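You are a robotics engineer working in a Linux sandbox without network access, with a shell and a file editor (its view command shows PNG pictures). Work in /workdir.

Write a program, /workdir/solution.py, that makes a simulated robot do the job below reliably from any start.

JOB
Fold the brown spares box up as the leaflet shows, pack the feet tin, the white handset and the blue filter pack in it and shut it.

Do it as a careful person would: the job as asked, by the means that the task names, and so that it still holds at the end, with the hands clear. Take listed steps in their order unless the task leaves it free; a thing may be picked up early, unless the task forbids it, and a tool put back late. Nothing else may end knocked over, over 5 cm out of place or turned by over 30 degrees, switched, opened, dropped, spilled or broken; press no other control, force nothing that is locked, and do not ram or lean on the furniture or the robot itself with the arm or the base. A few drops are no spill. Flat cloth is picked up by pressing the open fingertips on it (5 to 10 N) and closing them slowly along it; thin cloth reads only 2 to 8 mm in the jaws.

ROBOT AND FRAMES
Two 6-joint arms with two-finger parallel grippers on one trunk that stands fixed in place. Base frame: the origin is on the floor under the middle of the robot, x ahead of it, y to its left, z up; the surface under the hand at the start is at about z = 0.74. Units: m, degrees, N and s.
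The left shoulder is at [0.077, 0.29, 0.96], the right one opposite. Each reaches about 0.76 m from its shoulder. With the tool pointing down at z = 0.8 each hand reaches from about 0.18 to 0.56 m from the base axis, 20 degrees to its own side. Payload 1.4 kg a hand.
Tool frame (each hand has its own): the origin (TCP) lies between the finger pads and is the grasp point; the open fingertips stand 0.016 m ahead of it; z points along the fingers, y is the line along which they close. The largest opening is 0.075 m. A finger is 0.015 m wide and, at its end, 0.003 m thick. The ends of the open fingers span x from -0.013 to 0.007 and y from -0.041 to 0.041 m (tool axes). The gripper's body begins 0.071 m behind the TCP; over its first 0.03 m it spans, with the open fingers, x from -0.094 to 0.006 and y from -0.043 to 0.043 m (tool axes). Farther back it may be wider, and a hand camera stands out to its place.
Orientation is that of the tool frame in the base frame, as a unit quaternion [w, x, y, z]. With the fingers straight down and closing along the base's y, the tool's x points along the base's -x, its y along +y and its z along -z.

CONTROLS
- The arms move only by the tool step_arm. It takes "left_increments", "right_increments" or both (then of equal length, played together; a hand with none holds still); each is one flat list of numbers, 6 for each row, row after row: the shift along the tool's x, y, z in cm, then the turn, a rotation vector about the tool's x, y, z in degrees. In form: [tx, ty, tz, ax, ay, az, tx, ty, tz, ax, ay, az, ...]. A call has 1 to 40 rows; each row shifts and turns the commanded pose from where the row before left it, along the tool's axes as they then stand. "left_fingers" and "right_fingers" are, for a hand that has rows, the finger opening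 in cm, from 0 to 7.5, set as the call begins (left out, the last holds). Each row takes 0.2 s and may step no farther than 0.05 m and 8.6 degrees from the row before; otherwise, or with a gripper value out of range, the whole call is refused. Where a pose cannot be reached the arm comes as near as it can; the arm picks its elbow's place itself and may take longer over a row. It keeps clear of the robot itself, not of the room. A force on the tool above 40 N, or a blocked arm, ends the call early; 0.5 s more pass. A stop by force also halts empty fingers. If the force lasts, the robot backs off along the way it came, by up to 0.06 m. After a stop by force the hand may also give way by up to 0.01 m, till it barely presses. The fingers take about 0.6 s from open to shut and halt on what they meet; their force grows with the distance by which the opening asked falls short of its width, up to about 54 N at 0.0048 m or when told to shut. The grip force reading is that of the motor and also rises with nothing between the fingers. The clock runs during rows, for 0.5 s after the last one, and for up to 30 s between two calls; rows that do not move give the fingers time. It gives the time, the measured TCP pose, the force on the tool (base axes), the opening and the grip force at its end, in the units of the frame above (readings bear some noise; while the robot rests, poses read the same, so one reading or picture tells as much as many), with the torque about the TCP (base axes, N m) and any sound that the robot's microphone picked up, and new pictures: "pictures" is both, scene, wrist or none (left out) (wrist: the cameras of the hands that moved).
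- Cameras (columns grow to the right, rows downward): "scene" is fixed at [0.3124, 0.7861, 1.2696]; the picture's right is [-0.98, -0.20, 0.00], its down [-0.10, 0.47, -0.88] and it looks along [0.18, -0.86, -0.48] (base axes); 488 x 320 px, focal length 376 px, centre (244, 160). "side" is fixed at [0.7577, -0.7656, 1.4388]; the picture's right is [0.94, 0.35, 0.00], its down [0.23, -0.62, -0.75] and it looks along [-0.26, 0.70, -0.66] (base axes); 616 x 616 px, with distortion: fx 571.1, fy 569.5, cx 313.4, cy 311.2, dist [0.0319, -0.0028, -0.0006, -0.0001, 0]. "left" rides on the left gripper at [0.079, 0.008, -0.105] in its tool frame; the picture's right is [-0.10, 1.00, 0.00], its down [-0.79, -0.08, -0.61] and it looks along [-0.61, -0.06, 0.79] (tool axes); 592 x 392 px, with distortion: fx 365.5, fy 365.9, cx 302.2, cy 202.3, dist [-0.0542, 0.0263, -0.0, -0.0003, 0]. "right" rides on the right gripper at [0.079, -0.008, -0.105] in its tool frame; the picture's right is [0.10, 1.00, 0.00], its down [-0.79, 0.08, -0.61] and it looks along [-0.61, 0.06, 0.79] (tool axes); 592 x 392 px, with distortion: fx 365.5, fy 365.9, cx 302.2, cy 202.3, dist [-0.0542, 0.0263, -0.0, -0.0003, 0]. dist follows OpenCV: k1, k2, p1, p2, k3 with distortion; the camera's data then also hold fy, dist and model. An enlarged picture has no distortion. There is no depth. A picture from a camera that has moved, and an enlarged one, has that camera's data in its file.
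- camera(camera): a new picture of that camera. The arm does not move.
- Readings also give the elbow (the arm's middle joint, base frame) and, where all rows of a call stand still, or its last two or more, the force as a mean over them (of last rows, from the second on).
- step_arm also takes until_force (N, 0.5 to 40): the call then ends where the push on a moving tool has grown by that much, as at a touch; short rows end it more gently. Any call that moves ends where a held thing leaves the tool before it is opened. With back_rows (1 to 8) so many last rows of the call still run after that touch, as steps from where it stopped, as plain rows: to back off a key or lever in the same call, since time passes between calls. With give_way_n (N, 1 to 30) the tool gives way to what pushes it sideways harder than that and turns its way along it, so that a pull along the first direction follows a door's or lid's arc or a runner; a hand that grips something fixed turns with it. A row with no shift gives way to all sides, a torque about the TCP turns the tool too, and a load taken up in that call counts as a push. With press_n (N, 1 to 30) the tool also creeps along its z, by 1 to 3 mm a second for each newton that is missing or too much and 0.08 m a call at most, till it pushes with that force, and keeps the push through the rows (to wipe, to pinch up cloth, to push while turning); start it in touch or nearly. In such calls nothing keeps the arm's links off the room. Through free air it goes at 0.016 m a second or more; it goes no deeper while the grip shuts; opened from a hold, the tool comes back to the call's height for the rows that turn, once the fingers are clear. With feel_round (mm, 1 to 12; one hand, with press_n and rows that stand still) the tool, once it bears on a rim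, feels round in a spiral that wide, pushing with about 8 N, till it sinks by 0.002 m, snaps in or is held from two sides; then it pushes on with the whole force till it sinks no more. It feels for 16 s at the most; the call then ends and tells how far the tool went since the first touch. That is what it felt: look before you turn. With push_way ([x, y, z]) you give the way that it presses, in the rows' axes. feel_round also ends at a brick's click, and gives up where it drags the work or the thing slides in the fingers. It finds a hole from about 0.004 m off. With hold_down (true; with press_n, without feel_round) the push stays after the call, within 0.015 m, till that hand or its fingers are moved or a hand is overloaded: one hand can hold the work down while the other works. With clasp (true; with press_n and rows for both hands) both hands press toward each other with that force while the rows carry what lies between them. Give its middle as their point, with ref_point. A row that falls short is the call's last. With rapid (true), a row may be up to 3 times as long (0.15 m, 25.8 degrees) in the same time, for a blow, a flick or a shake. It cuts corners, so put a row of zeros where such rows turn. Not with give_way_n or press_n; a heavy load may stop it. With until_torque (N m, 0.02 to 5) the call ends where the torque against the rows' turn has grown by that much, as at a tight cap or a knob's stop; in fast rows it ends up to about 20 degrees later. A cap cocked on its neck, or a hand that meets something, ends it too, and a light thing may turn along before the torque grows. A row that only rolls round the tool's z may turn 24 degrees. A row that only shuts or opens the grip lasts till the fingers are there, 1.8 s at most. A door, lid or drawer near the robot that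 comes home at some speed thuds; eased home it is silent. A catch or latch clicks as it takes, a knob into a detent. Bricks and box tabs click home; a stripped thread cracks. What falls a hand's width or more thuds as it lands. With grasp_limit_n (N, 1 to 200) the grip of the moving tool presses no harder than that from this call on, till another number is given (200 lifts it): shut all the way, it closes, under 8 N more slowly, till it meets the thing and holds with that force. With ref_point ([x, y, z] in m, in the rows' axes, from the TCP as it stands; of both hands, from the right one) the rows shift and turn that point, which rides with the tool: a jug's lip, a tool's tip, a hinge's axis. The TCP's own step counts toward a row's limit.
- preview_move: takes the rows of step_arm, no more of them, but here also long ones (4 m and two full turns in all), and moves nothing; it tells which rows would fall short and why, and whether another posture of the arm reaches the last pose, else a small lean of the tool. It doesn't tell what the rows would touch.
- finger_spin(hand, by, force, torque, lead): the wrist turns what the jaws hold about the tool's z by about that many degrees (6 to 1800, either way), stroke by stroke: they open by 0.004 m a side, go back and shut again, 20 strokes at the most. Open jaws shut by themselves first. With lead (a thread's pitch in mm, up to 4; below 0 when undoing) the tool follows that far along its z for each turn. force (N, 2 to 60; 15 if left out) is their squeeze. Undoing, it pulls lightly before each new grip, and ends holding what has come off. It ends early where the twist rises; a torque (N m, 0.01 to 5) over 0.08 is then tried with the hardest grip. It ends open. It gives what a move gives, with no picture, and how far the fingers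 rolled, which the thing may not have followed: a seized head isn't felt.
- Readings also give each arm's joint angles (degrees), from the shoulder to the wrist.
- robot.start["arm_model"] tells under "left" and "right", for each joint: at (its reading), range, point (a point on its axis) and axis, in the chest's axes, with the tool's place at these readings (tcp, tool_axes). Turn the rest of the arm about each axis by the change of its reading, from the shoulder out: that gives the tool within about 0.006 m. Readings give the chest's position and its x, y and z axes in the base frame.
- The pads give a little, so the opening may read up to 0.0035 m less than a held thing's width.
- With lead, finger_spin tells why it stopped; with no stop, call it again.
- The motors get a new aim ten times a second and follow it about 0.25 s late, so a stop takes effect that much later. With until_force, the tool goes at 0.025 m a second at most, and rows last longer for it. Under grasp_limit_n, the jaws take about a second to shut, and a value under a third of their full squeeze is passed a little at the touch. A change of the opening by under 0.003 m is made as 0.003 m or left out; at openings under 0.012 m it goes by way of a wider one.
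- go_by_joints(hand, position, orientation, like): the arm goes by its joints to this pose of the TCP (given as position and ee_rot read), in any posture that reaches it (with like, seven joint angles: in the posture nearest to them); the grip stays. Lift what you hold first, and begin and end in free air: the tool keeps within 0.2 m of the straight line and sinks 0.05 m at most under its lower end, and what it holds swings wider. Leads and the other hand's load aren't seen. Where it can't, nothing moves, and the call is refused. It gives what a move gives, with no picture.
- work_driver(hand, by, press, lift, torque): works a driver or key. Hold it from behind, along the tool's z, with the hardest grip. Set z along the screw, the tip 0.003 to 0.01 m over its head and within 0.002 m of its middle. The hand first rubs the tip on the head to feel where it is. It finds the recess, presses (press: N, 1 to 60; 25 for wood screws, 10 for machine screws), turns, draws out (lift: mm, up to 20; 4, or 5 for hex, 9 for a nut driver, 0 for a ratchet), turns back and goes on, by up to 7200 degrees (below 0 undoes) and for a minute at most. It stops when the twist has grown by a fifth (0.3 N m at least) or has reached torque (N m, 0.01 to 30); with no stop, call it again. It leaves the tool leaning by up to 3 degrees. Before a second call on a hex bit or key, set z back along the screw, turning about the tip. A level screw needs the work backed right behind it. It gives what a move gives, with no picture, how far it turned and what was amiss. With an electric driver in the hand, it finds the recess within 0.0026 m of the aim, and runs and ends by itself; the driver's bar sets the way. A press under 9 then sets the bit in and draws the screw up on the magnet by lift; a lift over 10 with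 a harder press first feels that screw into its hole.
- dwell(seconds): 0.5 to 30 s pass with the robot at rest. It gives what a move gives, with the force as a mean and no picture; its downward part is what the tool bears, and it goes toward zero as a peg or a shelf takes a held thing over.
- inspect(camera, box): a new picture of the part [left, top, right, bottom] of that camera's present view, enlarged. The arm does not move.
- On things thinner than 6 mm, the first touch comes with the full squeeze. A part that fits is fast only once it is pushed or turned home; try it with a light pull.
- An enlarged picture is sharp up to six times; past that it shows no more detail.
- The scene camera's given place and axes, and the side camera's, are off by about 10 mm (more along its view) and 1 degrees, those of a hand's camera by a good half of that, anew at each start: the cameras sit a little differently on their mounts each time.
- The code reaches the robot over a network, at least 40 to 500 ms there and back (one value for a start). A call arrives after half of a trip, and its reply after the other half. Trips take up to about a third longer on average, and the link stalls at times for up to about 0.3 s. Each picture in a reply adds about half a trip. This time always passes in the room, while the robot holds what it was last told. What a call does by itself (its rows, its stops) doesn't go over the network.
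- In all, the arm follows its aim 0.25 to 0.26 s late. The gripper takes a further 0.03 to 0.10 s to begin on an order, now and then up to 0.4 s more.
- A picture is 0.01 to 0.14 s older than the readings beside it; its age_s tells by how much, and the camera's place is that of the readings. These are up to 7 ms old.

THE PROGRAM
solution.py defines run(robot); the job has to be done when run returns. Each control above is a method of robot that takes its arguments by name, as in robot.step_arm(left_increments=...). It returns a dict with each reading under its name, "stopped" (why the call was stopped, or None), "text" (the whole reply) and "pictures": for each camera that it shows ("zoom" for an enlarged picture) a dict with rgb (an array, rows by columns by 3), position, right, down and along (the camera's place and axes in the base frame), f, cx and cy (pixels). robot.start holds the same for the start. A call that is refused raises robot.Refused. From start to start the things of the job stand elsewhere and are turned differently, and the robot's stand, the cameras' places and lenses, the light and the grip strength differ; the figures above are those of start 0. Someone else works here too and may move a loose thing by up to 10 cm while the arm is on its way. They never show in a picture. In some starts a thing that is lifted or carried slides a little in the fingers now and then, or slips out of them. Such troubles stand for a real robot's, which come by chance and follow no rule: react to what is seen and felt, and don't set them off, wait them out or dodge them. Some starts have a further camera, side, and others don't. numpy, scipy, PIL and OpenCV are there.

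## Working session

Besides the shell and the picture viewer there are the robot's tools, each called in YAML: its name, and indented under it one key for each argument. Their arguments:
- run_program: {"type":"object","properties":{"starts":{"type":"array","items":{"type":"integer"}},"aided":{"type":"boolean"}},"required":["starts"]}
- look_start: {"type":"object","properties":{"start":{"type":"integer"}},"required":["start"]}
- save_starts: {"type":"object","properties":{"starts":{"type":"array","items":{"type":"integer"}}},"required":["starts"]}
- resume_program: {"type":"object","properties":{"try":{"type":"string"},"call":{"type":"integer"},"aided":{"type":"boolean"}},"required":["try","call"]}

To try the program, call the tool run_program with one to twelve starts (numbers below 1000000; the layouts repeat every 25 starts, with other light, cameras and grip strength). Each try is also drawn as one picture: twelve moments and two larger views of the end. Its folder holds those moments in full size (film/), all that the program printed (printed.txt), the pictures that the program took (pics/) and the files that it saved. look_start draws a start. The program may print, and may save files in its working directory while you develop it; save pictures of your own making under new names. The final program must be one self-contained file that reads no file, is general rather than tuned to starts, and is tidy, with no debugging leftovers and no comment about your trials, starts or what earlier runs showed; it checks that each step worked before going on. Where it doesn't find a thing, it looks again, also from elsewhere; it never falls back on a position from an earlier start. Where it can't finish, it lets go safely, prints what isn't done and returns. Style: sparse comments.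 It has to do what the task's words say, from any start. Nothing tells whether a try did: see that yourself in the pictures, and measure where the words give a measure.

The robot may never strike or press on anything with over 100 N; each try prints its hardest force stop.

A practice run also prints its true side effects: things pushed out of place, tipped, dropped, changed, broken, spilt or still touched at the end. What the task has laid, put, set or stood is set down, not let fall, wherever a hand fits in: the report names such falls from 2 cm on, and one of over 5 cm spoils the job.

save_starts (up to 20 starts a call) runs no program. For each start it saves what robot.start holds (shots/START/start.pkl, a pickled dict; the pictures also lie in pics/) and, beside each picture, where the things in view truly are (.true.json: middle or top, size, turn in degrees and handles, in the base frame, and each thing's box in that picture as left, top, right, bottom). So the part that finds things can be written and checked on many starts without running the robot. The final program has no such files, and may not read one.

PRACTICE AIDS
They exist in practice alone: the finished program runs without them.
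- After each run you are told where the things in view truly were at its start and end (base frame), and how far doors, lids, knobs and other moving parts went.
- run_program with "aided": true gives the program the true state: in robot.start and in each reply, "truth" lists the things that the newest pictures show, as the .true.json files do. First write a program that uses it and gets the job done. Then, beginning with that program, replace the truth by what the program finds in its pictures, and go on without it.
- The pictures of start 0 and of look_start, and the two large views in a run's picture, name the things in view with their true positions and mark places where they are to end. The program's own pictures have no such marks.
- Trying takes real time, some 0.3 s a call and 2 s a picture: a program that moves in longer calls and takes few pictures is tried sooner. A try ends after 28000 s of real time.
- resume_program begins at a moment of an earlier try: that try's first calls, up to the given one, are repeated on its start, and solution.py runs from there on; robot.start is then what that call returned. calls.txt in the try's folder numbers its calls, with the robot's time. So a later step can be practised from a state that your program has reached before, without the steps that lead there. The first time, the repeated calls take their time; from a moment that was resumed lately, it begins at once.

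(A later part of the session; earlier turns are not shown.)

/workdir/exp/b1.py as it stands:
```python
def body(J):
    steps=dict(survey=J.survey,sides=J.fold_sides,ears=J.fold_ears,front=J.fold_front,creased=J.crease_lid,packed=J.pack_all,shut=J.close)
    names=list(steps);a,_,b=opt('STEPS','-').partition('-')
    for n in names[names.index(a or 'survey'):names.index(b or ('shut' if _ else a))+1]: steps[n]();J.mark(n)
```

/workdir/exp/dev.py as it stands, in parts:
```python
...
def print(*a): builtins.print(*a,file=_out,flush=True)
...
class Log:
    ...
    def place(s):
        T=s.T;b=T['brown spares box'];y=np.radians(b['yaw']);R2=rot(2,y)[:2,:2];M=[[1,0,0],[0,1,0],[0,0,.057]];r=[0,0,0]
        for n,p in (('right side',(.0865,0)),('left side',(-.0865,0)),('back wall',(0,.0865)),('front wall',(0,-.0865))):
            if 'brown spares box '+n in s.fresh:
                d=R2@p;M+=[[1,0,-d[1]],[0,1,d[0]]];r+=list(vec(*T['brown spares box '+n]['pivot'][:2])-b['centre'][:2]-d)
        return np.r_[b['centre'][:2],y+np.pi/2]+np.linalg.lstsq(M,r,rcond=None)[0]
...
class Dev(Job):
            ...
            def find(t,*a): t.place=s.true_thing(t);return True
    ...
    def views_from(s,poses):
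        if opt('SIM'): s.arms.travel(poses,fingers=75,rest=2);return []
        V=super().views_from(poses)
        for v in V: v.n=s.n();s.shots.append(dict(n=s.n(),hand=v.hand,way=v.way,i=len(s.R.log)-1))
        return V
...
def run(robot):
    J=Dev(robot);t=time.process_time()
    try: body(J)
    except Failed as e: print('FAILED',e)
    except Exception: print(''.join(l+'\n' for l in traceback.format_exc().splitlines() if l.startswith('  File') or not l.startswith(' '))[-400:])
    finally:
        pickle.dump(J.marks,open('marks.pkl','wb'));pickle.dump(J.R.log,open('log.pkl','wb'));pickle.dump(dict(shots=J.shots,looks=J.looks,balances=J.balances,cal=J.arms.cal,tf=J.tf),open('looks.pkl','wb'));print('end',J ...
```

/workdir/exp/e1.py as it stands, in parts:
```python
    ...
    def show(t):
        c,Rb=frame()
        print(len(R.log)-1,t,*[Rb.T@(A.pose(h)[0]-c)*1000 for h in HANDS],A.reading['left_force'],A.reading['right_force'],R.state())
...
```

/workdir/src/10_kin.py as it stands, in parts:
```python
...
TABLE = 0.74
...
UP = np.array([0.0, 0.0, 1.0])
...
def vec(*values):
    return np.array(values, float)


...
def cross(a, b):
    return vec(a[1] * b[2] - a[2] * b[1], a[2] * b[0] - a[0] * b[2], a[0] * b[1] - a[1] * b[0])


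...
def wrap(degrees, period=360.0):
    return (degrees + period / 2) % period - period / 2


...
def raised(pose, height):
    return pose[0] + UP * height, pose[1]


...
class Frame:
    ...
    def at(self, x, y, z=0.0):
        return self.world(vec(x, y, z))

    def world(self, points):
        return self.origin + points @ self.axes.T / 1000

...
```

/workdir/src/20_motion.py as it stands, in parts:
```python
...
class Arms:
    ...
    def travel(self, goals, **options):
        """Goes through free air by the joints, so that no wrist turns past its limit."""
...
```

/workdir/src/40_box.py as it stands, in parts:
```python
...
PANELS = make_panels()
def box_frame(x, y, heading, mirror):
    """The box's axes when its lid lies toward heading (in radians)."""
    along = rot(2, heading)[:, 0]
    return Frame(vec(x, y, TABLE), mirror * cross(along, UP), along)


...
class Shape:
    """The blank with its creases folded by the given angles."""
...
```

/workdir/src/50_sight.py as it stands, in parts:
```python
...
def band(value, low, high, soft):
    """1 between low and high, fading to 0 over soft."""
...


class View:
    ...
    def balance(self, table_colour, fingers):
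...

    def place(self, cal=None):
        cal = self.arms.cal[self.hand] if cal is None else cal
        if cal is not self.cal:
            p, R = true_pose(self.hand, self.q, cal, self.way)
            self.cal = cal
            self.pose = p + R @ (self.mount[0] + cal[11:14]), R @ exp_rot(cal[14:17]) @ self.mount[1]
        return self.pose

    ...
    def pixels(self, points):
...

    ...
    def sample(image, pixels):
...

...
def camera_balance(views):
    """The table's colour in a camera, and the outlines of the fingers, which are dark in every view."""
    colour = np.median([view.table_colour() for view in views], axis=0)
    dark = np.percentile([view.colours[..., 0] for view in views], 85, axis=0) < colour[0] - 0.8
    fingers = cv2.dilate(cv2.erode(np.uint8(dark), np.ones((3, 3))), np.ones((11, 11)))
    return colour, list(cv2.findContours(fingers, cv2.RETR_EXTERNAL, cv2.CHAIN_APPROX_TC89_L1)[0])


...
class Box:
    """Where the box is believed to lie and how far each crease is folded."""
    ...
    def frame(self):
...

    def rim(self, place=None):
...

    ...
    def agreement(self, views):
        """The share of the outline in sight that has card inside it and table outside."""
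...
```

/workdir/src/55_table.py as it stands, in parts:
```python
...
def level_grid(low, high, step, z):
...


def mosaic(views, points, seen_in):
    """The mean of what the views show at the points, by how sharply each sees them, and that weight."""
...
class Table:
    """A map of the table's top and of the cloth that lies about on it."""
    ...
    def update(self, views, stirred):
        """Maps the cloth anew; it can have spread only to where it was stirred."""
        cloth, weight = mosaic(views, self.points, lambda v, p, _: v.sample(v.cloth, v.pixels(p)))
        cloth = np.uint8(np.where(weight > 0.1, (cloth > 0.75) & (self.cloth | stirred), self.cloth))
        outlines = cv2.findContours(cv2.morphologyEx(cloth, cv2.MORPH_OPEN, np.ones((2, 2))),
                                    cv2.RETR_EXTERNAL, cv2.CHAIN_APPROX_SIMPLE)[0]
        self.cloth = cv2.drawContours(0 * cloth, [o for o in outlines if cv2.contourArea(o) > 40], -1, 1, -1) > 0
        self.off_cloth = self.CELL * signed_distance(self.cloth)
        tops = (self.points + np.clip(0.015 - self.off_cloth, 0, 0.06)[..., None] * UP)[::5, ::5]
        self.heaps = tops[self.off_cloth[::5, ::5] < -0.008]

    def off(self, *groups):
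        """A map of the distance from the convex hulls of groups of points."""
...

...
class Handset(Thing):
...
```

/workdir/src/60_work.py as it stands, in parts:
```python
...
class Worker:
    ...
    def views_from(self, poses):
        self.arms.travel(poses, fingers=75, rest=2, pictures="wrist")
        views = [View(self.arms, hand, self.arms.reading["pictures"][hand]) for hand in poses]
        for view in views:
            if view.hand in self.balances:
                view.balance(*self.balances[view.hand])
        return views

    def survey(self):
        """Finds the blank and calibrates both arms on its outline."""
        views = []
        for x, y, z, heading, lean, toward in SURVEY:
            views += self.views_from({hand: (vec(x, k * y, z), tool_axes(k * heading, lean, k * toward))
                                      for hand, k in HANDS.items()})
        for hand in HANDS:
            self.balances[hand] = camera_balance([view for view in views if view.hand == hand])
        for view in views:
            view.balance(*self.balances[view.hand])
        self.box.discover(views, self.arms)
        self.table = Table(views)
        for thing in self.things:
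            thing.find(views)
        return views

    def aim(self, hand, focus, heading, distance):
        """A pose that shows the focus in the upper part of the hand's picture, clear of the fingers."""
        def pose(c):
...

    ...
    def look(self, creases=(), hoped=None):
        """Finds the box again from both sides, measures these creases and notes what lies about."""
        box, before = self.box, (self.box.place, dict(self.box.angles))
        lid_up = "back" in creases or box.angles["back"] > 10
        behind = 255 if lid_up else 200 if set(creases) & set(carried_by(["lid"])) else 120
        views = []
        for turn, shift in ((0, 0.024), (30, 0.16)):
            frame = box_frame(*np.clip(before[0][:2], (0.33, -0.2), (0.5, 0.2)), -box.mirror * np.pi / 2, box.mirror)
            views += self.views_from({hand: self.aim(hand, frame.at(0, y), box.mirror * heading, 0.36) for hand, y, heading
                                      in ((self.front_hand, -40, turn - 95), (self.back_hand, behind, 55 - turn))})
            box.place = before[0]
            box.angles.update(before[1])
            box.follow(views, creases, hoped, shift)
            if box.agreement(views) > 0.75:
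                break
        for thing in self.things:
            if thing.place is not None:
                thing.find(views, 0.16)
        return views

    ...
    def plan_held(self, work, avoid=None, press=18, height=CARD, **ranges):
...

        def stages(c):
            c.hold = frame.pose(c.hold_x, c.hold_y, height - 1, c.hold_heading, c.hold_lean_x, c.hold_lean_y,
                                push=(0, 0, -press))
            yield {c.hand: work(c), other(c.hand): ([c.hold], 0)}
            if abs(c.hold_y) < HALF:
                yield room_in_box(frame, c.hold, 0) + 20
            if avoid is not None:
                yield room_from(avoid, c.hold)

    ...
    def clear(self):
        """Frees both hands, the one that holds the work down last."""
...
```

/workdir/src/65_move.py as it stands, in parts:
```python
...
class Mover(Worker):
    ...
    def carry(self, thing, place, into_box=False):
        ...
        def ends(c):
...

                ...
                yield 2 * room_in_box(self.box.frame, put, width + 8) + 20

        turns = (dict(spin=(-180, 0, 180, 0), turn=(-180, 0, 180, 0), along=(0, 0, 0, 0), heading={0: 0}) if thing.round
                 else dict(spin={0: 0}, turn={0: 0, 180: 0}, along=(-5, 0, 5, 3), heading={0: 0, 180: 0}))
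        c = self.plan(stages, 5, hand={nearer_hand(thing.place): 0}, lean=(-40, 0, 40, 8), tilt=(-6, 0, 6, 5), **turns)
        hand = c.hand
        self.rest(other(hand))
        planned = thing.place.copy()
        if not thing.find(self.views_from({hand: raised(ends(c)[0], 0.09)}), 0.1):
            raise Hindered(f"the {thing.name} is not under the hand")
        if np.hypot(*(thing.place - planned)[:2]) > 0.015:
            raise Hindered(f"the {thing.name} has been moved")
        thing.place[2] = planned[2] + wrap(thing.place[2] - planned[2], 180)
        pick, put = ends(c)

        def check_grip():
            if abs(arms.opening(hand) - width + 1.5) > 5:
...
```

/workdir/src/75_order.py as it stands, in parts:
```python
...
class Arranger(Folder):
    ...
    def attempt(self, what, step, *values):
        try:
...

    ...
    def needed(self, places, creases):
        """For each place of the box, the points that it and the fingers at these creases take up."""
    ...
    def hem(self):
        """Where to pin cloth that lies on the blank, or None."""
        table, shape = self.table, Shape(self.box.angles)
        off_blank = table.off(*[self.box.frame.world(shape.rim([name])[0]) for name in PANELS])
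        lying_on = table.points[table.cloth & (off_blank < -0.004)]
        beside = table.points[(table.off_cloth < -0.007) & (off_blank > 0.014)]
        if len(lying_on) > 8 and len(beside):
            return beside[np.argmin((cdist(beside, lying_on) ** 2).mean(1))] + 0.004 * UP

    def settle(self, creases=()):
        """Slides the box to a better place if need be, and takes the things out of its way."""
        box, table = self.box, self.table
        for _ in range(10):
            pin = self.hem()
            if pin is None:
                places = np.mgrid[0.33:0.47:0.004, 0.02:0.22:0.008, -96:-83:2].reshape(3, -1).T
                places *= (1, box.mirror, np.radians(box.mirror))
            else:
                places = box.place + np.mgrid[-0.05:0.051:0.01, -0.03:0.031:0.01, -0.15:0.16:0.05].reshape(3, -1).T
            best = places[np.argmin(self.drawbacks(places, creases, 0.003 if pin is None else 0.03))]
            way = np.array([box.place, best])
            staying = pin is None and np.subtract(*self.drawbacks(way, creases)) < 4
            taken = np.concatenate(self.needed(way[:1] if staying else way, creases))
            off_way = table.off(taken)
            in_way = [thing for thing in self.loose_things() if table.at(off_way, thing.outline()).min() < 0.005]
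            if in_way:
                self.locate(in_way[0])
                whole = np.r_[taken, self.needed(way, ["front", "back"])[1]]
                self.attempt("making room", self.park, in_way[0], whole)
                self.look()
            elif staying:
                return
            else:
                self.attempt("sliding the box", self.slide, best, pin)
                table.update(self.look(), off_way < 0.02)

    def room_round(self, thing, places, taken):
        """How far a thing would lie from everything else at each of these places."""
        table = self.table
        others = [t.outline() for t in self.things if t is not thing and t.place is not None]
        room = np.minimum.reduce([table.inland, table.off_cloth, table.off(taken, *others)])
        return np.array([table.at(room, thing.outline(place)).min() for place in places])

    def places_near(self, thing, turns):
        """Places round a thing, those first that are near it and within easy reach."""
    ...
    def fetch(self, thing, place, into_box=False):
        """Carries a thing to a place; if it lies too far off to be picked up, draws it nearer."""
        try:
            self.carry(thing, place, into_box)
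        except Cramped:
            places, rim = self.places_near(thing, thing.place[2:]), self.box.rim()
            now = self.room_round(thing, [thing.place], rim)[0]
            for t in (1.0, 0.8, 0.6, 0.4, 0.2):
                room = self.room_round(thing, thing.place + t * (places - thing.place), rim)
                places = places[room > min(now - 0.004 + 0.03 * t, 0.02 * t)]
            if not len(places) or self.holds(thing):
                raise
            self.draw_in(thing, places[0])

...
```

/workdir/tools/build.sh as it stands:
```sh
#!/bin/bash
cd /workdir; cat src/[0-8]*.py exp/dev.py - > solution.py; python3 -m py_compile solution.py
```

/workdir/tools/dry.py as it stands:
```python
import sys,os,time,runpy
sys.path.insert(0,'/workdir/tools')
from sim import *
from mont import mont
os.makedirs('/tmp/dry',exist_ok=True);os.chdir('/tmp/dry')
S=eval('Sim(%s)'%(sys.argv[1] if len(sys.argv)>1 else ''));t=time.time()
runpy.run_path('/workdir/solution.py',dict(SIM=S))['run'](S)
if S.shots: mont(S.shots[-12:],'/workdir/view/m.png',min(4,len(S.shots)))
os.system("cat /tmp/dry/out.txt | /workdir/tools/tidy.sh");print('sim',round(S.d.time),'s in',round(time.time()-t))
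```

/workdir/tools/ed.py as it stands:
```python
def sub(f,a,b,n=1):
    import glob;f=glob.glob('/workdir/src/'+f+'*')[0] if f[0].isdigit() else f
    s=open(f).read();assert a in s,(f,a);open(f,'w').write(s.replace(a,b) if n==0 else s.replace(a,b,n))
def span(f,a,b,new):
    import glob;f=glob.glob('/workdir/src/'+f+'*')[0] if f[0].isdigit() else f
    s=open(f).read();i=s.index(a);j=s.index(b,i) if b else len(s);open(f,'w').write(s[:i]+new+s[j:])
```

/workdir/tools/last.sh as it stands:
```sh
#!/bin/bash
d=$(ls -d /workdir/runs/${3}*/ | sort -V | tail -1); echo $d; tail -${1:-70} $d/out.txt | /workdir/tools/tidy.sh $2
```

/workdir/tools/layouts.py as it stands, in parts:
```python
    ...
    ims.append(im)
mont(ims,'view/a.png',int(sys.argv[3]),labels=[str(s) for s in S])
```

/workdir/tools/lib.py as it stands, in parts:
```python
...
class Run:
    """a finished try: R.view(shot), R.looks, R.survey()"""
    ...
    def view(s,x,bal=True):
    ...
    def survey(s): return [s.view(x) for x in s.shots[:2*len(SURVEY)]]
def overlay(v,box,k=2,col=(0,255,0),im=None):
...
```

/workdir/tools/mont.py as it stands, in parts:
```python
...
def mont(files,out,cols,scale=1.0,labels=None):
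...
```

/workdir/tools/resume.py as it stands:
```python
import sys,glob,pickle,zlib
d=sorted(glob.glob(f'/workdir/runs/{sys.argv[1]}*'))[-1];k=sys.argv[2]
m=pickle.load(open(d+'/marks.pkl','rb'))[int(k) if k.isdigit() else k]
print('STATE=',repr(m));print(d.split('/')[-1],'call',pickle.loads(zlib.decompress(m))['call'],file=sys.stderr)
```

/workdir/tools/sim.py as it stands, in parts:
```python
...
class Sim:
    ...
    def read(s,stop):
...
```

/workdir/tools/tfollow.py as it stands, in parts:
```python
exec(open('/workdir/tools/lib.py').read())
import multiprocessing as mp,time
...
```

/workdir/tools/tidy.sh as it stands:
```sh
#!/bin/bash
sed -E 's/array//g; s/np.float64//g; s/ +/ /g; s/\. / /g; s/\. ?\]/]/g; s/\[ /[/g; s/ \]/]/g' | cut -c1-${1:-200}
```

run_program:
  starts: [0,5,14]
  aided: true

```text
start 0: the program ran to its end; ended at 640 s after 374 calls; force stops 0; side effects: ft tee was pushed out of place; picture: runs/053_start0/film.png
truly, at the start (base frame, m): brown spares box middle [0.451, -0.047, 0.742], turned -158.0 degrees; feet tin middle [0.399, 0.304, 0.752], turned -49.0 degrees; brown spares box inside top [0.451, -0.048, 0.744], turned -158.0 degrees; white handset middle [0.643, 0.059, 0.748], turned 117.0 degrees; blue filter pack middle [0.663, -0.431, 0.75], turned -158.0 degrees; brown spares box right back ear middle [0.39, -0.188, 0.742], turned to -0.0 degrees (shut 90.0, open 0.0); brown spares box inner wall middle [0.391, 0.102, 0.742], turned to -0.0 degrees (shut 90.0, open 0.0); brown spares box right side middle [0.349, -0.088, 0.742], turned to 0.1 degrees (shut 90.0, open 0.0); brown spares box wall top middle [0.4, 0.079, 0.742], turned to -0.0 degrees (shut 90.0, open 0.0); brown spares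 box right front ear middle [0.308, 0.016, 0.742], turned to 0.0 degrees (shut 90.0, open 0.0); brown spares box front wall middle [0.41, 0.055, 0.742], turned to -0.0 degrees (shut 90.0, open 0.0); brown spares box right lid wing middle [0.44, -0.285, 0.742], turned to 0.0 degrees (shut 90.0, open 0.0); brown spares box back wall middle [0.492, -0.148, 0.742], turned to 0.0 degrees (shut 90.0, open 0.0); brown spares box left front ear middle [0.51, 0.098, 0.743], turned to -0.0 degrees (shut 90.0, open 0.0); brown spares box lid middle [0.531, -0.245, 0.742], turned to -0.0 degrees (shut 90.0, open 0.0); brown spares box left back ear middle [0.592, -0.107, 0.743], turned to -0.0 degrees (shut 90.0, open 0.0)
truly, at the end (base frame, m): brown spares box middle [0.387, 0.085, 0.742], turned -179.0 degrees; feet tin middle [0.399, 0.304, 0.752], turned -49.0 degrees; brown spares box inside top [0.387, 0.083, 0.743], turned -179.0 degrees; white handset middle [0.636, 0.121, 0.748], turned 118.0 degrees; blue filter pack middle [0.663, -0.431, 0.75], turned -158.0 degrees; brown spares box right lid wing middle [0.29, -0.133, 0.742], turned to 0.0 degrees (shut 90.0, open 0.0); brown spares box left front ear middle [0.482, 0.197, 0.762], turned to -0.9 degrees (shut 90.0, open 0.0); brown spares box front wall middle [0.386, 0.194, 0.742], turned to 0.0 degrees (shut 90.0, open 0.0); brown spares box wall top middle [0.386, 0.22, 0.742], turned to -0.0 degrees (shut 90.0, open 0.0); brown spares box lid middle [0.39, -0.129, 0.741], turned to -0.0 degrees (shut 90.0, open 0.0); brown spares box inner wall middle [0.386, 0.245, 0.742], turned to -0.0 degrees (shut 90.0, open 0.0); brown spares box right back ear middle [0.28, -0.025, 0.742], turned to 0.0 degrees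 (shut 90.0, open 0.0); brown spares box back wall middle [0.389, -0.025, 0.742], turned to 0.0 degrees (shut 90.0, open 0.0); brown spares box right front ear middle [0.277, 0.195, 0.742], turned to 0.4 degrees (shut 90.0, open 0.0); brown spares box left side middle [0.482, 0.086, 0.763], turned to 68.3 degrees (shut 90.0, open 0.0); brown spares box lid flap middle [0.391, -0.228, 0.742], turned to 0.1 degrees (shut 90.0, open 0.0)
truly, parts that move: brown spares box right back ear turns from 90 (shut) to 0 (open) degrees: -0 at the start, -0 to -0 on the way, 0 at the end; brown spares box inner wall turns from 90 (shut) to 0 (open) degrees: -0 at the start, -0 to -0 on the way, -0 at the end; brown spares box right side turns from 90 (shut) to 0 (open) degrees: 0.1 at the start, 0.1 to 0.3 on the way, 0.3 at the end; brown spares box wall top turns from 90 (shut) to 0 (open) degrees: -0 at the start, -0 to -0 on the way, -0 at the end; brown spares box right front ear turns from 90 (shut) to 0 (open) degrees: 0 at the start, 0 to 0.4 on the way, 0.4 at the end; brown spares box front wall turns from 90 (shut) to 0 (open) degrees: -0 at the start, -0 to 0.4 on the way, 0 at the end; brown spares box right lid wing turns from 90 (shut) to 0 (open) degrees: 0 at the start, 0 to 0 on the way, 0 at the end; brown spares box back wall turns from 90 (shut) to 0 (open) degrees: 0 at the start, 0 to 0.9 on the way, 0 at the end

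start 5: the program ran to its end; ended at 247 s after 197 calls; force stops 0; side effects: none; picture: runs/053_start5/film.png
truly, at the start (base frame, m): brown spares box middle [0.375, -0.078, 0.741], turned -9.0 degrees; feet tin middle [0.53, 0.306, 0.752], turned -3.0 degrees; brown spares box inside top [0.376, -0.076, 0.743], turned -9.0 degrees; white handset middle [0.319, 0.347, 0.748], turned -96.0 degrees; blue filter pack middle [0.645, -0.396, 0.75], turned 90.0 degrees; brown spares box left lid wing middle [0.313, 0.152, 0.741], turned to 0.0 degrees (shut 90.0, open 0.0); brown spares box left side middle [0.268, -0.06, 0.741], turned to 0.0 degrees (shut 90.0, open 0.0); brown spares box left back ear middle [0.286, 0.047, 0.741], turned to 0.0 degrees (shut 90.0, open 0.0); brown spares box left front ear middle [0.249, -0.17, 0.741], turned to -0.0 degrees (shut 90.0, open 0.0); brown spares box front wall middle [0.357, -0.185, 0.741], turned to -0.0 degrees (shut 90.0, open 0.0); brown spares box lid middle [0.41, 0.133, 0.741], turned to -0.0 degrees (shut 90.0, open 0.0); brown spares box wall top middle [0.353, -0.211, 0.741], turned to 0.0 degrees (shut 90.0, open 0.0); brown spares box back wall middle [0.393, 0.03, 0.741], turned to -0.0 degrees (shut 90.0, open 0.0); brown spares box inner wall middle [0.349, -0.236, 0.741], turned to 0.0 degrees (shut 90.0, open 0.0); brown spares box lid flap middle [0.427, 0.231, 0.741], turned to 0.0 degrees (shut 90.0, open 0.0); brown spares box right side middle [0.483, -0.096, 0.741], turned to 0.0 degrees (shut 90.0, open 0.0)
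truly, at the end (base frame, m): brown spares box middle [0.387, -0.106, 0.742], turned -1.0 degrees; feet tin middle [0.53, 0.306, 0.752], turned -3.0 degrees; brown spares box inside top [0.387, -0.104, 0.743], turned -1.0 degrees; white handset middle [0.319, 0.347, 0.748], turned -96.0 degrees; blue filter pack middle [0.645, -0.396, 0.75], turned 90.0 degrees; brown spares box right front ear middle [0.481, -0.219, 0.762], turned to -1.3 degrees (shut 90.0, open 0.0); brown spares box left lid wing middle [0.293, 0.113, 0.742], turned to 0.0 degrees (shut 90.0, open 0.0); brown spares box wall top middle [0.384, -0.241, 0.742], turned to -0.0 degrees (shut 90.0, open 0.0); brown spares box front wall middle [0.385, -0.215, 0.742], turned to 0.1 degrees (shut 90.0, open 0.0); brown spares box lid middle [0.392, 0.108, 0.741], turned to 0.0 degrees (shut 90.0, open 0.0); brown spares box inner wall middle [0.384, -0.266, 0.742], turned to -0.0 degrees (shut 90.0, open 0.0); brown spares box back wall middle [0.39, 0.004, 0.742], turned to -0.0 degrees (shut 90.0, open 0.0); brown spares box left back ear middle [0.281, 0.005, 0.742], turned to 0.1 degrees (shut 90.0, open 0.0); brown spares box right side middle [0.483, -0.108, 0.762], turned to 67.4 degrees (shut 90.0, open 0.0); brown spares box left front ear middle [0.276, -0.215, 0.742], turned to 0.1 degrees (shut 90.0, open 0.0); brown spares box lid flap middle [0.394, 0.207, 0.742], turned to 0.0 degrees (shut 90.0, open 0.0)
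truly, parts that move: brown spares box left lid wing turns from 90 (shut) to 0 (open) degrees: 0 at the start, 0 to 0 on the way, 0 at the end; brown spares box left side turns from 90 (shut) to 0 (open) degrees: 0 at the start, 0 to 0.1 on the way, 0.1 at the end; brown spares box left back ear turns from 90 (shut) to 0 (open) degrees: 0 at the start, 0 to 0.1 on the way, 0.1 at the end; brown spares box left front ear turns from 90 (shut) to 0 (open) degrees: -0 at the start, -0 to 0.2 on the way, 0.1 at the end; brown spares box front wall turns from 90 (shut) to 0 (open) degrees: -0 at the start, -0 to 0.3 on the way, 0.1 at the end; brown spares box lid turns from 90 (shut) to 0 (open) degrees: -0 at the start, -0.1 to -0 on the way, 0 at the end; brown spares box wall top turns from 90 (shut) to 0 (open) degrees: 0 at the start, 0 to 0 on the way, -0 at the end; brown spares box back wall turns from 90 (shut) to 0 (open) degrees: -0 at the start, -0 to 0.1 on the way, -0 at the end

start 14: the program ran to its end; ended at 250 s after 172 calls; force stops 0; side effects: none; picture: runs/053_start14/film.png
truly, at the start (base frame, m): brown spares box middle [0.417, 0.161, 0.741], turned 177.0 degrees; feet tin middle [0.351, 0.437, 0.752], turned -13.0 degrees; brown spares box inside top [0.417, 0.159, 0.743], turned 177.0 degrees; white handset middle [0.591, 0.382, 0.748], turned -72.0 degrees; blue filter pack middle [0.663, -0.333, 0.75], turned 74.0 degrees; brown spares box right front ear middle [0.315, 0.279, 0.741], turned to -0.0 degrees (shut 90.0, open 0.0); brown spares box right side middle [0.308, 0.168, 0.741], turned to 0.0 degrees (shut 90.0, open 0.0); brown spares box right lid wing middle [0.305, -0.049, 0.741], turned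 to 0.0 degrees (shut 90.0, open 0.0); brown spares box front wall middle [0.423, 0.27, 0.741], turned to -0.0 degrees (shut 90.0, open 0.0); brown spares box wall top middle [0.425, 0.296, 0.741], turned to 0.0 degrees (shut 90.0, open 0.0); brown spares box right back ear middle [0.302, 0.059, 0.741], turned to 0.0 degrees (shut 90.0, open 0.0); brown spares box inner wall middle [0.427, 0.321, 0.741], turned to 0.0 degrees (shut 90.0, open 0.0); brown spares box lid middle [0.404, -0.052, 0.741], turned to -0.0 degrees (shut 90.0, open 0.0); brown spares box back wall middle [0.41, 0.052, 0.741], turned to -0.0 degrees (shut 90.0, open 0.0); brown spares box lid flap middle [0.398, -0.151, 0.741], turned to 0.0 degrees (shut 90.0, open 0.0); brown spares box left front ear middle [0.532, 0.266, 0.741], turned to -0.0 degrees (shut 90.0, open 0.0)
truly, at the end (base frame, m): brown spares box middle [0.391, 0.099, 0.742], turned 180.0 degrees; feet tin middle [0.351, 0.437, 0.752], turned -13.0 degrees; brown spares box inside top [0.391, 0.097, 0.743], turned 180.0 degrees; white handset middle [0.591, 0.382, 0.748], turned -72.0 degrees; blue filter pack middle [0.663, -0.333, 0.75], turned 74.0 degrees; brown spares box left front ear middle [0.486, 0.211, 0.762], turned to 0.0 degrees (shut 90.0, open 0.0); brown spares box front wall middle [0.391, 0.208, 0.742], turned to 0.0 degrees (shut 90.0, open 0.0); brown spares box wall top middle [0.391, 0.234, 0.742], turned to -0.0 degrees (shut 90.0, open 0.0); brown spares box inner wall middle [0.391, 0.26, 0.742], turned to -0.0 degrees (shut 90.0, open 0.0); brown spares box lid middle [0.39, -0.114, 0.741], turned to 0.0 degrees (shut 90.0, open 0.0); brown spares box right lid wing middle [0.291, -0.117, 0.742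], turned to 0.0 degrees (shut 90.0, open 0.0); brown spares box back wall middle [0.39, -0.01, 0.742], turned to -0.0 degrees (shut 90.0, open 0.0); brown spares box right back ear middle [0.281, -0.009, 0.742], turned to 0.0 degrees (shut 90.0, open 0.0); brown spares box right front ear middle [0.282, 0.211, 0.742], turned to 0.0 degrees (shut 90.0, open 0.0); brown spares box left side middle [0.486, 0.099, 0.762], turned to 67.5 degrees (shut 90.0, open 0.0); brown spares box left back ear middle [0.485, -0.01, 0.762], turned to 0.0 degrees (shut 90.0, open 0.0)
truly, parts that move: brown spares box right front ear turns from 90 (shut) to 0 (open) degrees: -0 at the start, -0 to -0 on the way, 0 at the end; brown spares box right side turns from 90 (shut) to 0 (open) degrees: 0 at the start, 0 to 0.1 on the way, 0.1 at the end; brown spares box right lid wing turns from 90 (shut) to 0 (open) degrees: 0 at the start, 0 to 0 on the way, 0 at the end; brown spares box front wall turns from 90 (shut) to 0 (open) degrees: -0 at the start, -0 to -0 on the way, 0 at the end; brown spares box wall top turns from 90 (shut) to 0 (open) degrees: 0 at the start, 0 to 0 on the way, -0 at the end; brown spares box right back ear turns from 90 (shut) to 0 (open) degrees: 0 at the start, 0 to 0 on the way, 0 at the end; brown spares box inner wall turns from 90 (shut) to 0 (open) degrees: 0 at the start, 0 to 0 on the way, -0 at the end; brown spares box lid turns from 90 (shut) to 0 (open) degrees: -0 at the start, -0.1 to -0 on the way, 0 at the end
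```

```bash
cd /workdir; for r in 053 054 055; do tools/last.sh 90 150 $r; done
```

```text
/workdir/runs/053_start14/
found 414,162,-93.5 agree 0.99 417,161,-93.2 edge 0.271 tin=349,439,170 hand=591,385,18 pack=662,-332,164!657,-333,164
== survey 28
28 slide 398,100,-90.0 > at=395,109,-90.3 agree 0.80/2
40 raising > at=397,110,-90.4 sF=15 
64 raising > at=394,108,-90.4 sF=25 !sF=31 agree 0.80/2
88 raising > at=396,109,-90.3 sF=67 agree 0.82/2
120 slide 386,100,-90.0 > at=386,99,-90.2 
raising a side: left hand would fall short: row 7, 8 (row 7: the arm would meet the other arm; short by 0.024 m and 1.0 degrees; no clear posture reac
132 raising > at=387,100,-90.2 agree 0.84/2
raising a side: left hand would fall short: row 7, 8 (row 7: the arm would meet the other arm; short by 0.025 m and 1.0 degrees; no clear posture reac
137 raising > sN=-1 agree 0.77/2
raising a side: left hand would fall short: row 7, 8, 9 (row 7: the arm would meet the other arm; short by 0.005 m and 1.0 degrees; no clear posture r
142 raising > at=386,100,-90.2 sN=0 agree 0.81/2
raising a side: left hand would fall short: row 8, 9, 10 (row 8: the arm would meet the other arm; short by 0.029 m and 2.0 degrees; no clear posture 
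147 raising > at=387,100,-90.2 
raising a side: left hand would fall short: row 7, 8, 9 (row 7: the arm would meet the other arm; short by 0.005 m and 1.0 degrees; no clear posture r
152 raising > at=386,100,-90.2 
raising a side: left hand would fall short: row 7, 8, 9 (row 7: the arm would meet the other arm; short by 0.007 m and 1.0 degrees; no clear posture r
157 raising > at=387,100,-90.1 sN=2 
raising a side: left hand would fall short: row 7, 8, 9 (row 7: the arm would meet the other arm; short by 0.008 m and 1.0 degrees; no clear posture r
162 raising > 
raising a side: left hand would fall short: row 7, 8 (row 7: the arm would meet the other arm; short by 0.035 m and 1.0 degrees; no clear posture reac
167 raising > sN=3 
FAILED raising a side
end 172 cpu 27 at=387,100,-90.5 sF=68

ls: cannot access '/workdir/runs/054*/': No such file or directory
tail: cannot open '/out.txt' for reading: No such file or directory
ls: cannot access '/workdir/runs/055*/': No such file or directory
tail: cannot open '/out.txt' for reading: No such file or directory
```

```bash
cd /workdir && cat tools/tidy.sh; cat > tools/last.sh <<'E'
#!/bin/bash
# last.sh [lines] [width] [run or run.start]
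r=${3:-$(ls /workdir/runs | sort -V | tail -1 | cut -d_ -f1)}; r=${r/./_start}; [[ $r == *_* ]] || r="${r}_*"
for d in $(ls -d /workdir/runs/$r | sort -V); do echo "## $(basename $d)"; tail -${1:-90} $d/out.txt | /workdir/tools/tidy.sh $2; done
E
sed -i "s#^def rdir(n).*#def rdir(n): n=str(n).replace('.','_start');return sorted(glob.glob('/workdir/runs/'+n+'*'*('_' not in n)))[-1]#" tools/lib.py
sed -i "s#^d=sorted.*#n=sys.argv[1].replace('.','_start');d=sorted(glob.glob('/workdir/runs/'+n+'*'*('_' not in n)))[-1];k=sys.argv[2]#" tools/resume.py
tools/last.sh 90 130 053.0 | head -40; tools/last.sh 90 130 053.5 | head -14
```

```text
#!/bin/bash
sed -E 's/array//g; s/np.float64//g; s/ +/ /g; s/\. / /g; s/\. ?\]/]/g; s/\[ /[/g; s/ \]/]/g' | cut -c1-${1:-200}
## 053_start0
found 462,-46,-67.7 agree 0.99 451,-47,-68.0 edge 0.283 tin=408,306,130 hand=652,61,-153 pack=676,-427,112
== survey 28
making room: the white handset is not under the hand
32 park > at=462,-47,-67.7 
making room: the white handset is not under the hand
40 park > at=461,-47,-67.7 
making room: the white handset is not under the hand
48 park > at=462,-46,-67.7 
making room: the white handset is not under the hand
56 park > at=461,-47,-67.7 
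making room: the white handset is not under the hand
64 park > at=462,-47,-67.7 
making room: the white handset is not under the hand
72 park > 
making room: the white handset is not under the hand
80 park > 
making room: the white handset is not under the hand
88 park > at=461,-47,-67.7 
making room: the white handset is not under the hand
96 park > 
making room: the white handset is not under the hand
104 park > 
108 raising > at=462,-46,-68.0 sF=10 hand=644,120,-152 
making room: the white handset is not under the hand
136 park > 
making room: the white handset is not under the hand
144 park > 
making room: the white handset is not under the hand
152 park > 
making room: the white handset is not under the hand
160 park > 
making room: the white handset is not under the hand
168 park > 
making room: the white handset is not under the hand
176 park > 
making room: the white handset is not under the hand
184 park > 
making room: the white handset is not under the hand
192 park > 
## 053_start5
found 385,-74,80.6 agree 0.99 375,-78,80.5 edge 0.235 tin=540,309,-3 hand=329,351,-6 pack=660,-396,2!655,-392,-180
== survey 28
28 slide 398,-100,90.0 > at=395,-103,88.0 
40 raising > at=397,-103,88.2 sF=4 
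64 raising > at=397,-103,88.1 sF=27 
88 raising > at=381,-98,87.0 sF=41 
118 raising > at=382,-98,87.2 sF=68 
145 slide 398,-100,90.0 > at=396,-102,88.8 
raising a side: right hand would fall short: row 8, 9 (row 8: the arm would meet the other arm; short by 0.007 m and 0.0 degrees; 
157 raising > at=397,-102,88.8 sN=-2 
raising a side: right hand would fall short: row 8, 9 (row 8: the arm would meet the other arm; short by 0.005 m and 0.0 degrees; 
162 raising > at=397,-103,88.7 
raising a side: right hand would fall short: row 8, 9, 10 (row 8: the arm would meet the other arm; short by 0.008 m and 0.0 degre
```

View /workdir/runs/053_start0/film.png

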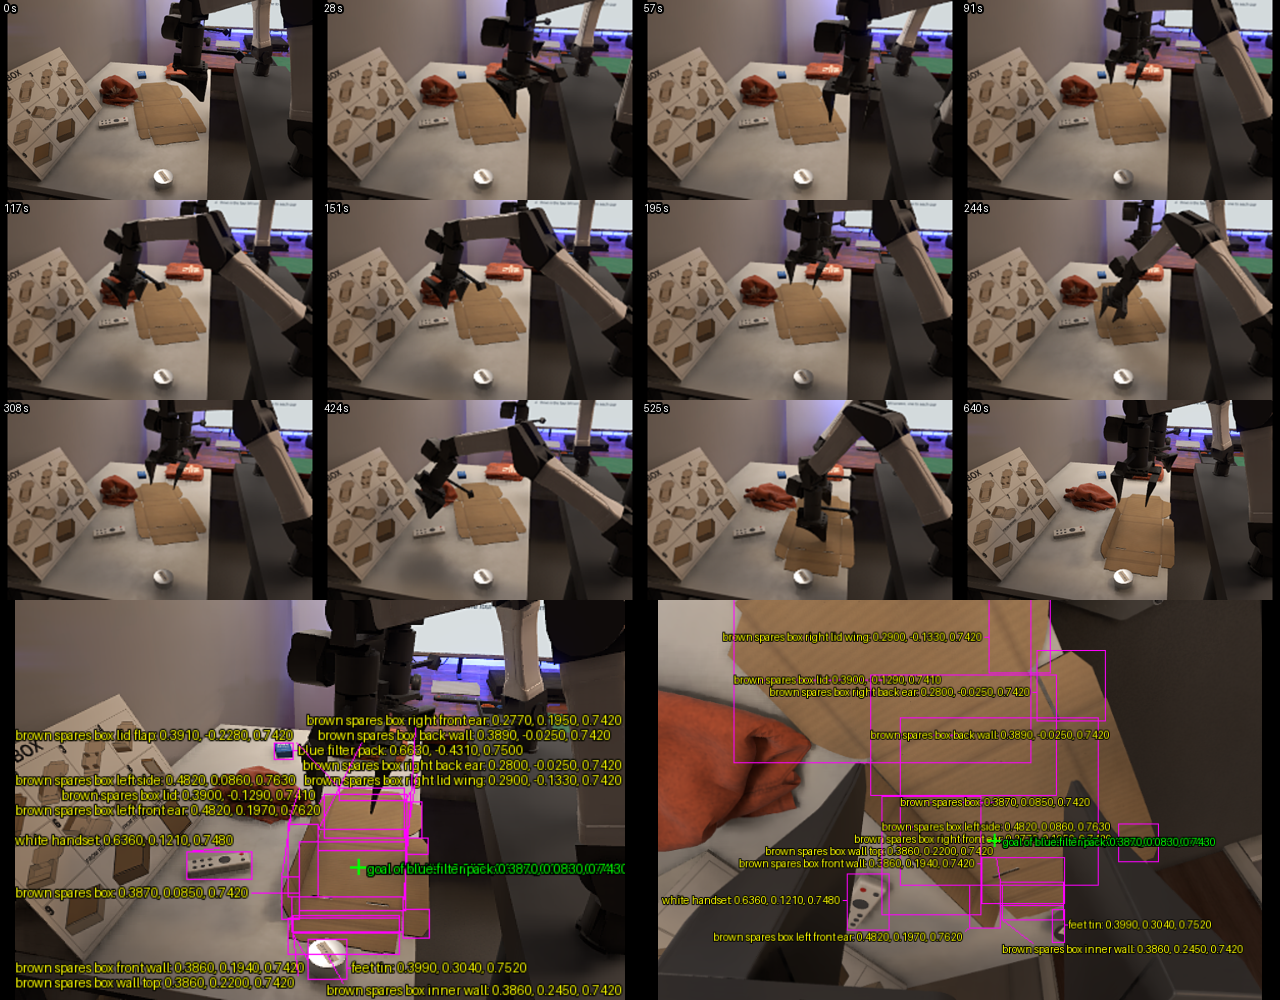

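```bash
cd /workdir && tools/last.sh 200 130 053.0 | grep -v "^making\|^raising" | tail -24 | head -18; cat > /tmp/a.py <<'E'
exec(open('/workdir/tools/lib.py').read())
R=Run('053.0');ims=[];L=[]
for x in R.shots:
    if 28<x['n']<=38 and x['hand']=='left':
        v=R.view(x);t=Handset();t.place=vec(.652,.061,0);t.find([v],.1);im=v.rgb.copy();im[v.clear==0]//=2;im[v.clear==0,2]+=80;ims.append(im);L.append('%d %.2f'%(x['n'],t.score))
S=[x for x in R.shots if x['hand']=='right' and 195<x['n']<300]
ims=ims[:2]+[R.view(x).rgb for x in S[:7]];L=L[:2]+[str(x['n']) for x in S[:7]]
mont(ims,'view/a.png',3,.8,L)
E
python3 /tmp/a.py
```

```text
160 park > 
168 park > 
176 park > 
184 park > 
192 park > 
200 park > 
208 park > 
212 raising > at=461,-45,-68.4 sF=22 !sF=29 
236 slide 398,84,-90.0 > at=402,63,-81.6 
248 slide 398,84,-90.0 > at=397,85,-87.1 
260 slide 398,84,-90.0 > at=398,85,-88.2 
272 slide 394,84,-90.0 > at=395,84,-88.9 
284 raising > at=397,85,-89.0 sF=44 
308 raising > at=397,85,-89.1 sF=69 
334 raising > at=398,85,-89.1 sN=4 
339 raising > at=397,85,-89.1 sN=3 
344 raising > at=398,86,-89.1 
349 raising > 
```

View /workdir/view/a.png

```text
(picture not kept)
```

```bash
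cd /workdir
cat > tools/map.py <<'E'
exec(open('/workdir/tools/lib.py').read())
ims=[]
for n in sys.argv[1:]:
    R=Run(n);V=R.survey();T=Table(V);b=Box();b.place=R.tf[1] if R.tf[1].any() else R.looks[0]['before'][0];b.mirror=1 if np.sin(b.place[2])<0 else -1
    P=level_grid((.45,-.3),(.85,.1),.001,TABLE+.004)
    rgb=mosaic(V,P,lambda v,p,_:v.sample(np.float32(v.rgb),v.pixels(p)).transpose(2,0,1))[0].transpose(1,2,0).astype(np.uint8).copy()
    c=mosaic(V,P,lambda v,p,_:v.sample(v.cloth,v.pixels(p)))[0]
    sh=Shape(b.angles);ob=T.off(*[b.frame.world(sh.rim([k])[0]) for k in PANELS])
    for m,col in ((T.at(T.cloth,P),(0,255,0)),(c>.5,(255,255,0)),(T.at(ob,P)<0,(0,0,255))): cv2.drawContours(rgb,cv2.findContours(np.uint8(m),1,1)[0],-1,col,1)
    ims.append(rgb[::-1,::-1].copy());print(n,'gap %.3f'%T.at(T.off_cloth,b.rim()).min(),(T.cloth&(ob<-.004)).sum())
mont(ims,'view/a.png',min(4,len(ims)),1,sys.argv[1:])
E
python3 tools/map.py 053.0 053.5 053.14
```

```text
053.0 gap -0.004 3
053.5 gap 0.064 0
053.14 gap 0.102 0
```

View /workdir/view/a.png

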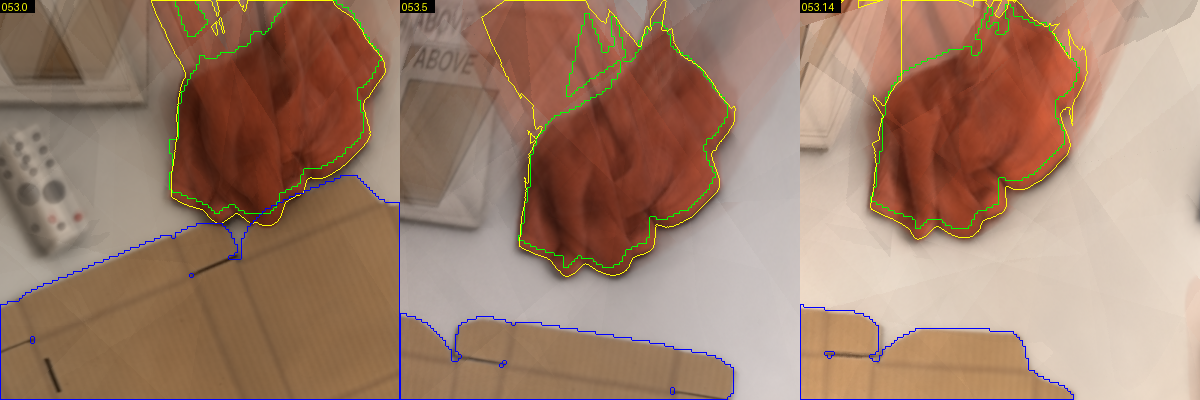

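```bash
cd /workdir && cat > tools/show.py <<'E'
exec(open('/workdir/tools/lib.py').read())
# show.py run scale call call ... : looks with believed (green) and true (blue) outline
R=Run(sys.argv[1]);k=float(sys.argv[2]);ims=[];L=[]
for n in sys.argv[3:]:
    n,_,w=n.partition(':');l=[l for l in R.looks if l['n']>int(n)][0];R.arms.cal=dict(l['cal'])
    for i,x in enumerate(l['shots']):
        if w and str(i) not in w: continue
        v=R.view(x);b=Box();b.mirror=l['mirror'];b.place,b.angles=l['after'];ims.append(overlay(v,b,k));L.append('%d %s %.2f'%(x['n'],x['hand'],b.agreement([v])))
mont(ims,'view/a.png',min(len(ims),int(2.7/k)),1,L)
E
python3 tools/show.py 053.14 1.3 137
```

```text
(no output)
```

View /workdir/view/a.png

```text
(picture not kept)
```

```bash
cd /workdir && python3 - <<'E'
exec(open('/workdir/tools/ed.py').read())
sub('50','''    def place(self, cal=None):''','''    def mind_floor(self, edge):
        """Beyond the table's edge, what is brown but dark is floor rather than card."""
        eye, axes = self.place()
        a, b, c = cross(vec(0, 1, 0), vec(edge, 0, TABLE) - eye) @ axes
        v, u = np.indices(self.card.shape)
        beyond = a * (u - self.centre[0]) / self.focal[0] + b * (v - self.centre[1]) / self.focal[1] + c > 0
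        self.card[beyond] *= band(self.colours[beyond, 0], -0.8, 1, 0.2)

    def place(self, cal=None):''')
sub('60','''            if view.hand in self.balances:
                view.balance(*self.balances[view.hand])
''','''            if self.table:
                view.balance(*self.balances[view.hand])
                view.mind_floor(self.table.edge)
''')
span('60','        views = []\n        for turn, shift','            box.place = before[0]','''        frame = box_frame(*np.clip(box.place[:2], (0.36, -0.2), (0.48, 0.2)), -box.mirror * np.pi / 2, box.mirror)
        views = []
        for turn, shift in ((0, 0.024), (20, 0.16)):
            for pair in (((-55, -95), (behind, 80 if lid_up else 50)), ((-150, -60), (265, 65))):
                views += self.views_from({hand: self.aim(hand, frame.at(0, y), box.mirror * (heading + turn), 0.35)
                                          for hand, (y, heading) in zip((self.front_hand, self.back_hand), pair)})
''')
sub('55','v.sample(v.cloth, v.pixels(p)))','v.sample(v.cloth, v.pixels(p + 0.007 * UP)))')
sub('55','np.ones((2, 2))','np.ones((3, 3))')
sub('75','(off_blank < -0.004)]','(off_blank < 0.004)]')
sub('75','if len(lying_on) > 8 and','if len(lying_on) > 10 and')
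span('75','            taken = np.concatenate','            in_way =','''            way = way[[0, 0]] if staying else way
            taken = [*self.needed(np.linspace(*way, 12), ()), self.needed(way, creases)[1]]
            off_way = table.off(*taken)
''')
sub('75','''                whole = np.r_[taken, self.needed(way, ["front", "back"])[1]]
                self.attempt("making room", self.park, in_way[0], whole)''','''                self.attempt("making room", self.park, in_way[0], taken + [self.needed(way, ["front", "back"])[1]])''')
sub('75','table.off(taken, *others)','table.off(*taken, *others)')
sub('75','places, rim = self.places_near(thing, thing.place[2:]), self.box.rim()','places, rim = self.places_near(thing, thing.place[2:]), [self.box.rim()]')
sub('75','''            way = np.array([box.place, best])''','''            way = np.array([(*box.place[:2], wrap(box.place[2], 2 * np.pi)), best])''')
sub('65','self.views_from({hand: raised(ends(c)[0], 0.09)})','self.views_from({hand: hover(ends(c)[0])})')
sub('65','''        def stages(c):
            pick, put = ends(c)
            yield {c.hand: ([raised(pick, 0.08), pick,''','''        def hover(pose):
            return pose[0] + 0.02 * UP - 0.08 * pose[1][:, 2], pose[1]

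        def stages(c):
            pick, put = ends(c)
            yield {c.hand: ([hover(pick), raised(pick, 0.08), pick,''')
sub('60','''        self.arms.travel(poses, fingers=75, rest=2, pictures="wrist")
''','''        try:
            self.arms.travel(poses, fingers=75, rest=2, pictures="wrist")
        except Hindered as why:
            print(f"looking: {why}")
            self.clear()
            return []
''')
E
(echo ""; cat exp/b1.py) | tools/build.sh
```

```text
(no output)
```

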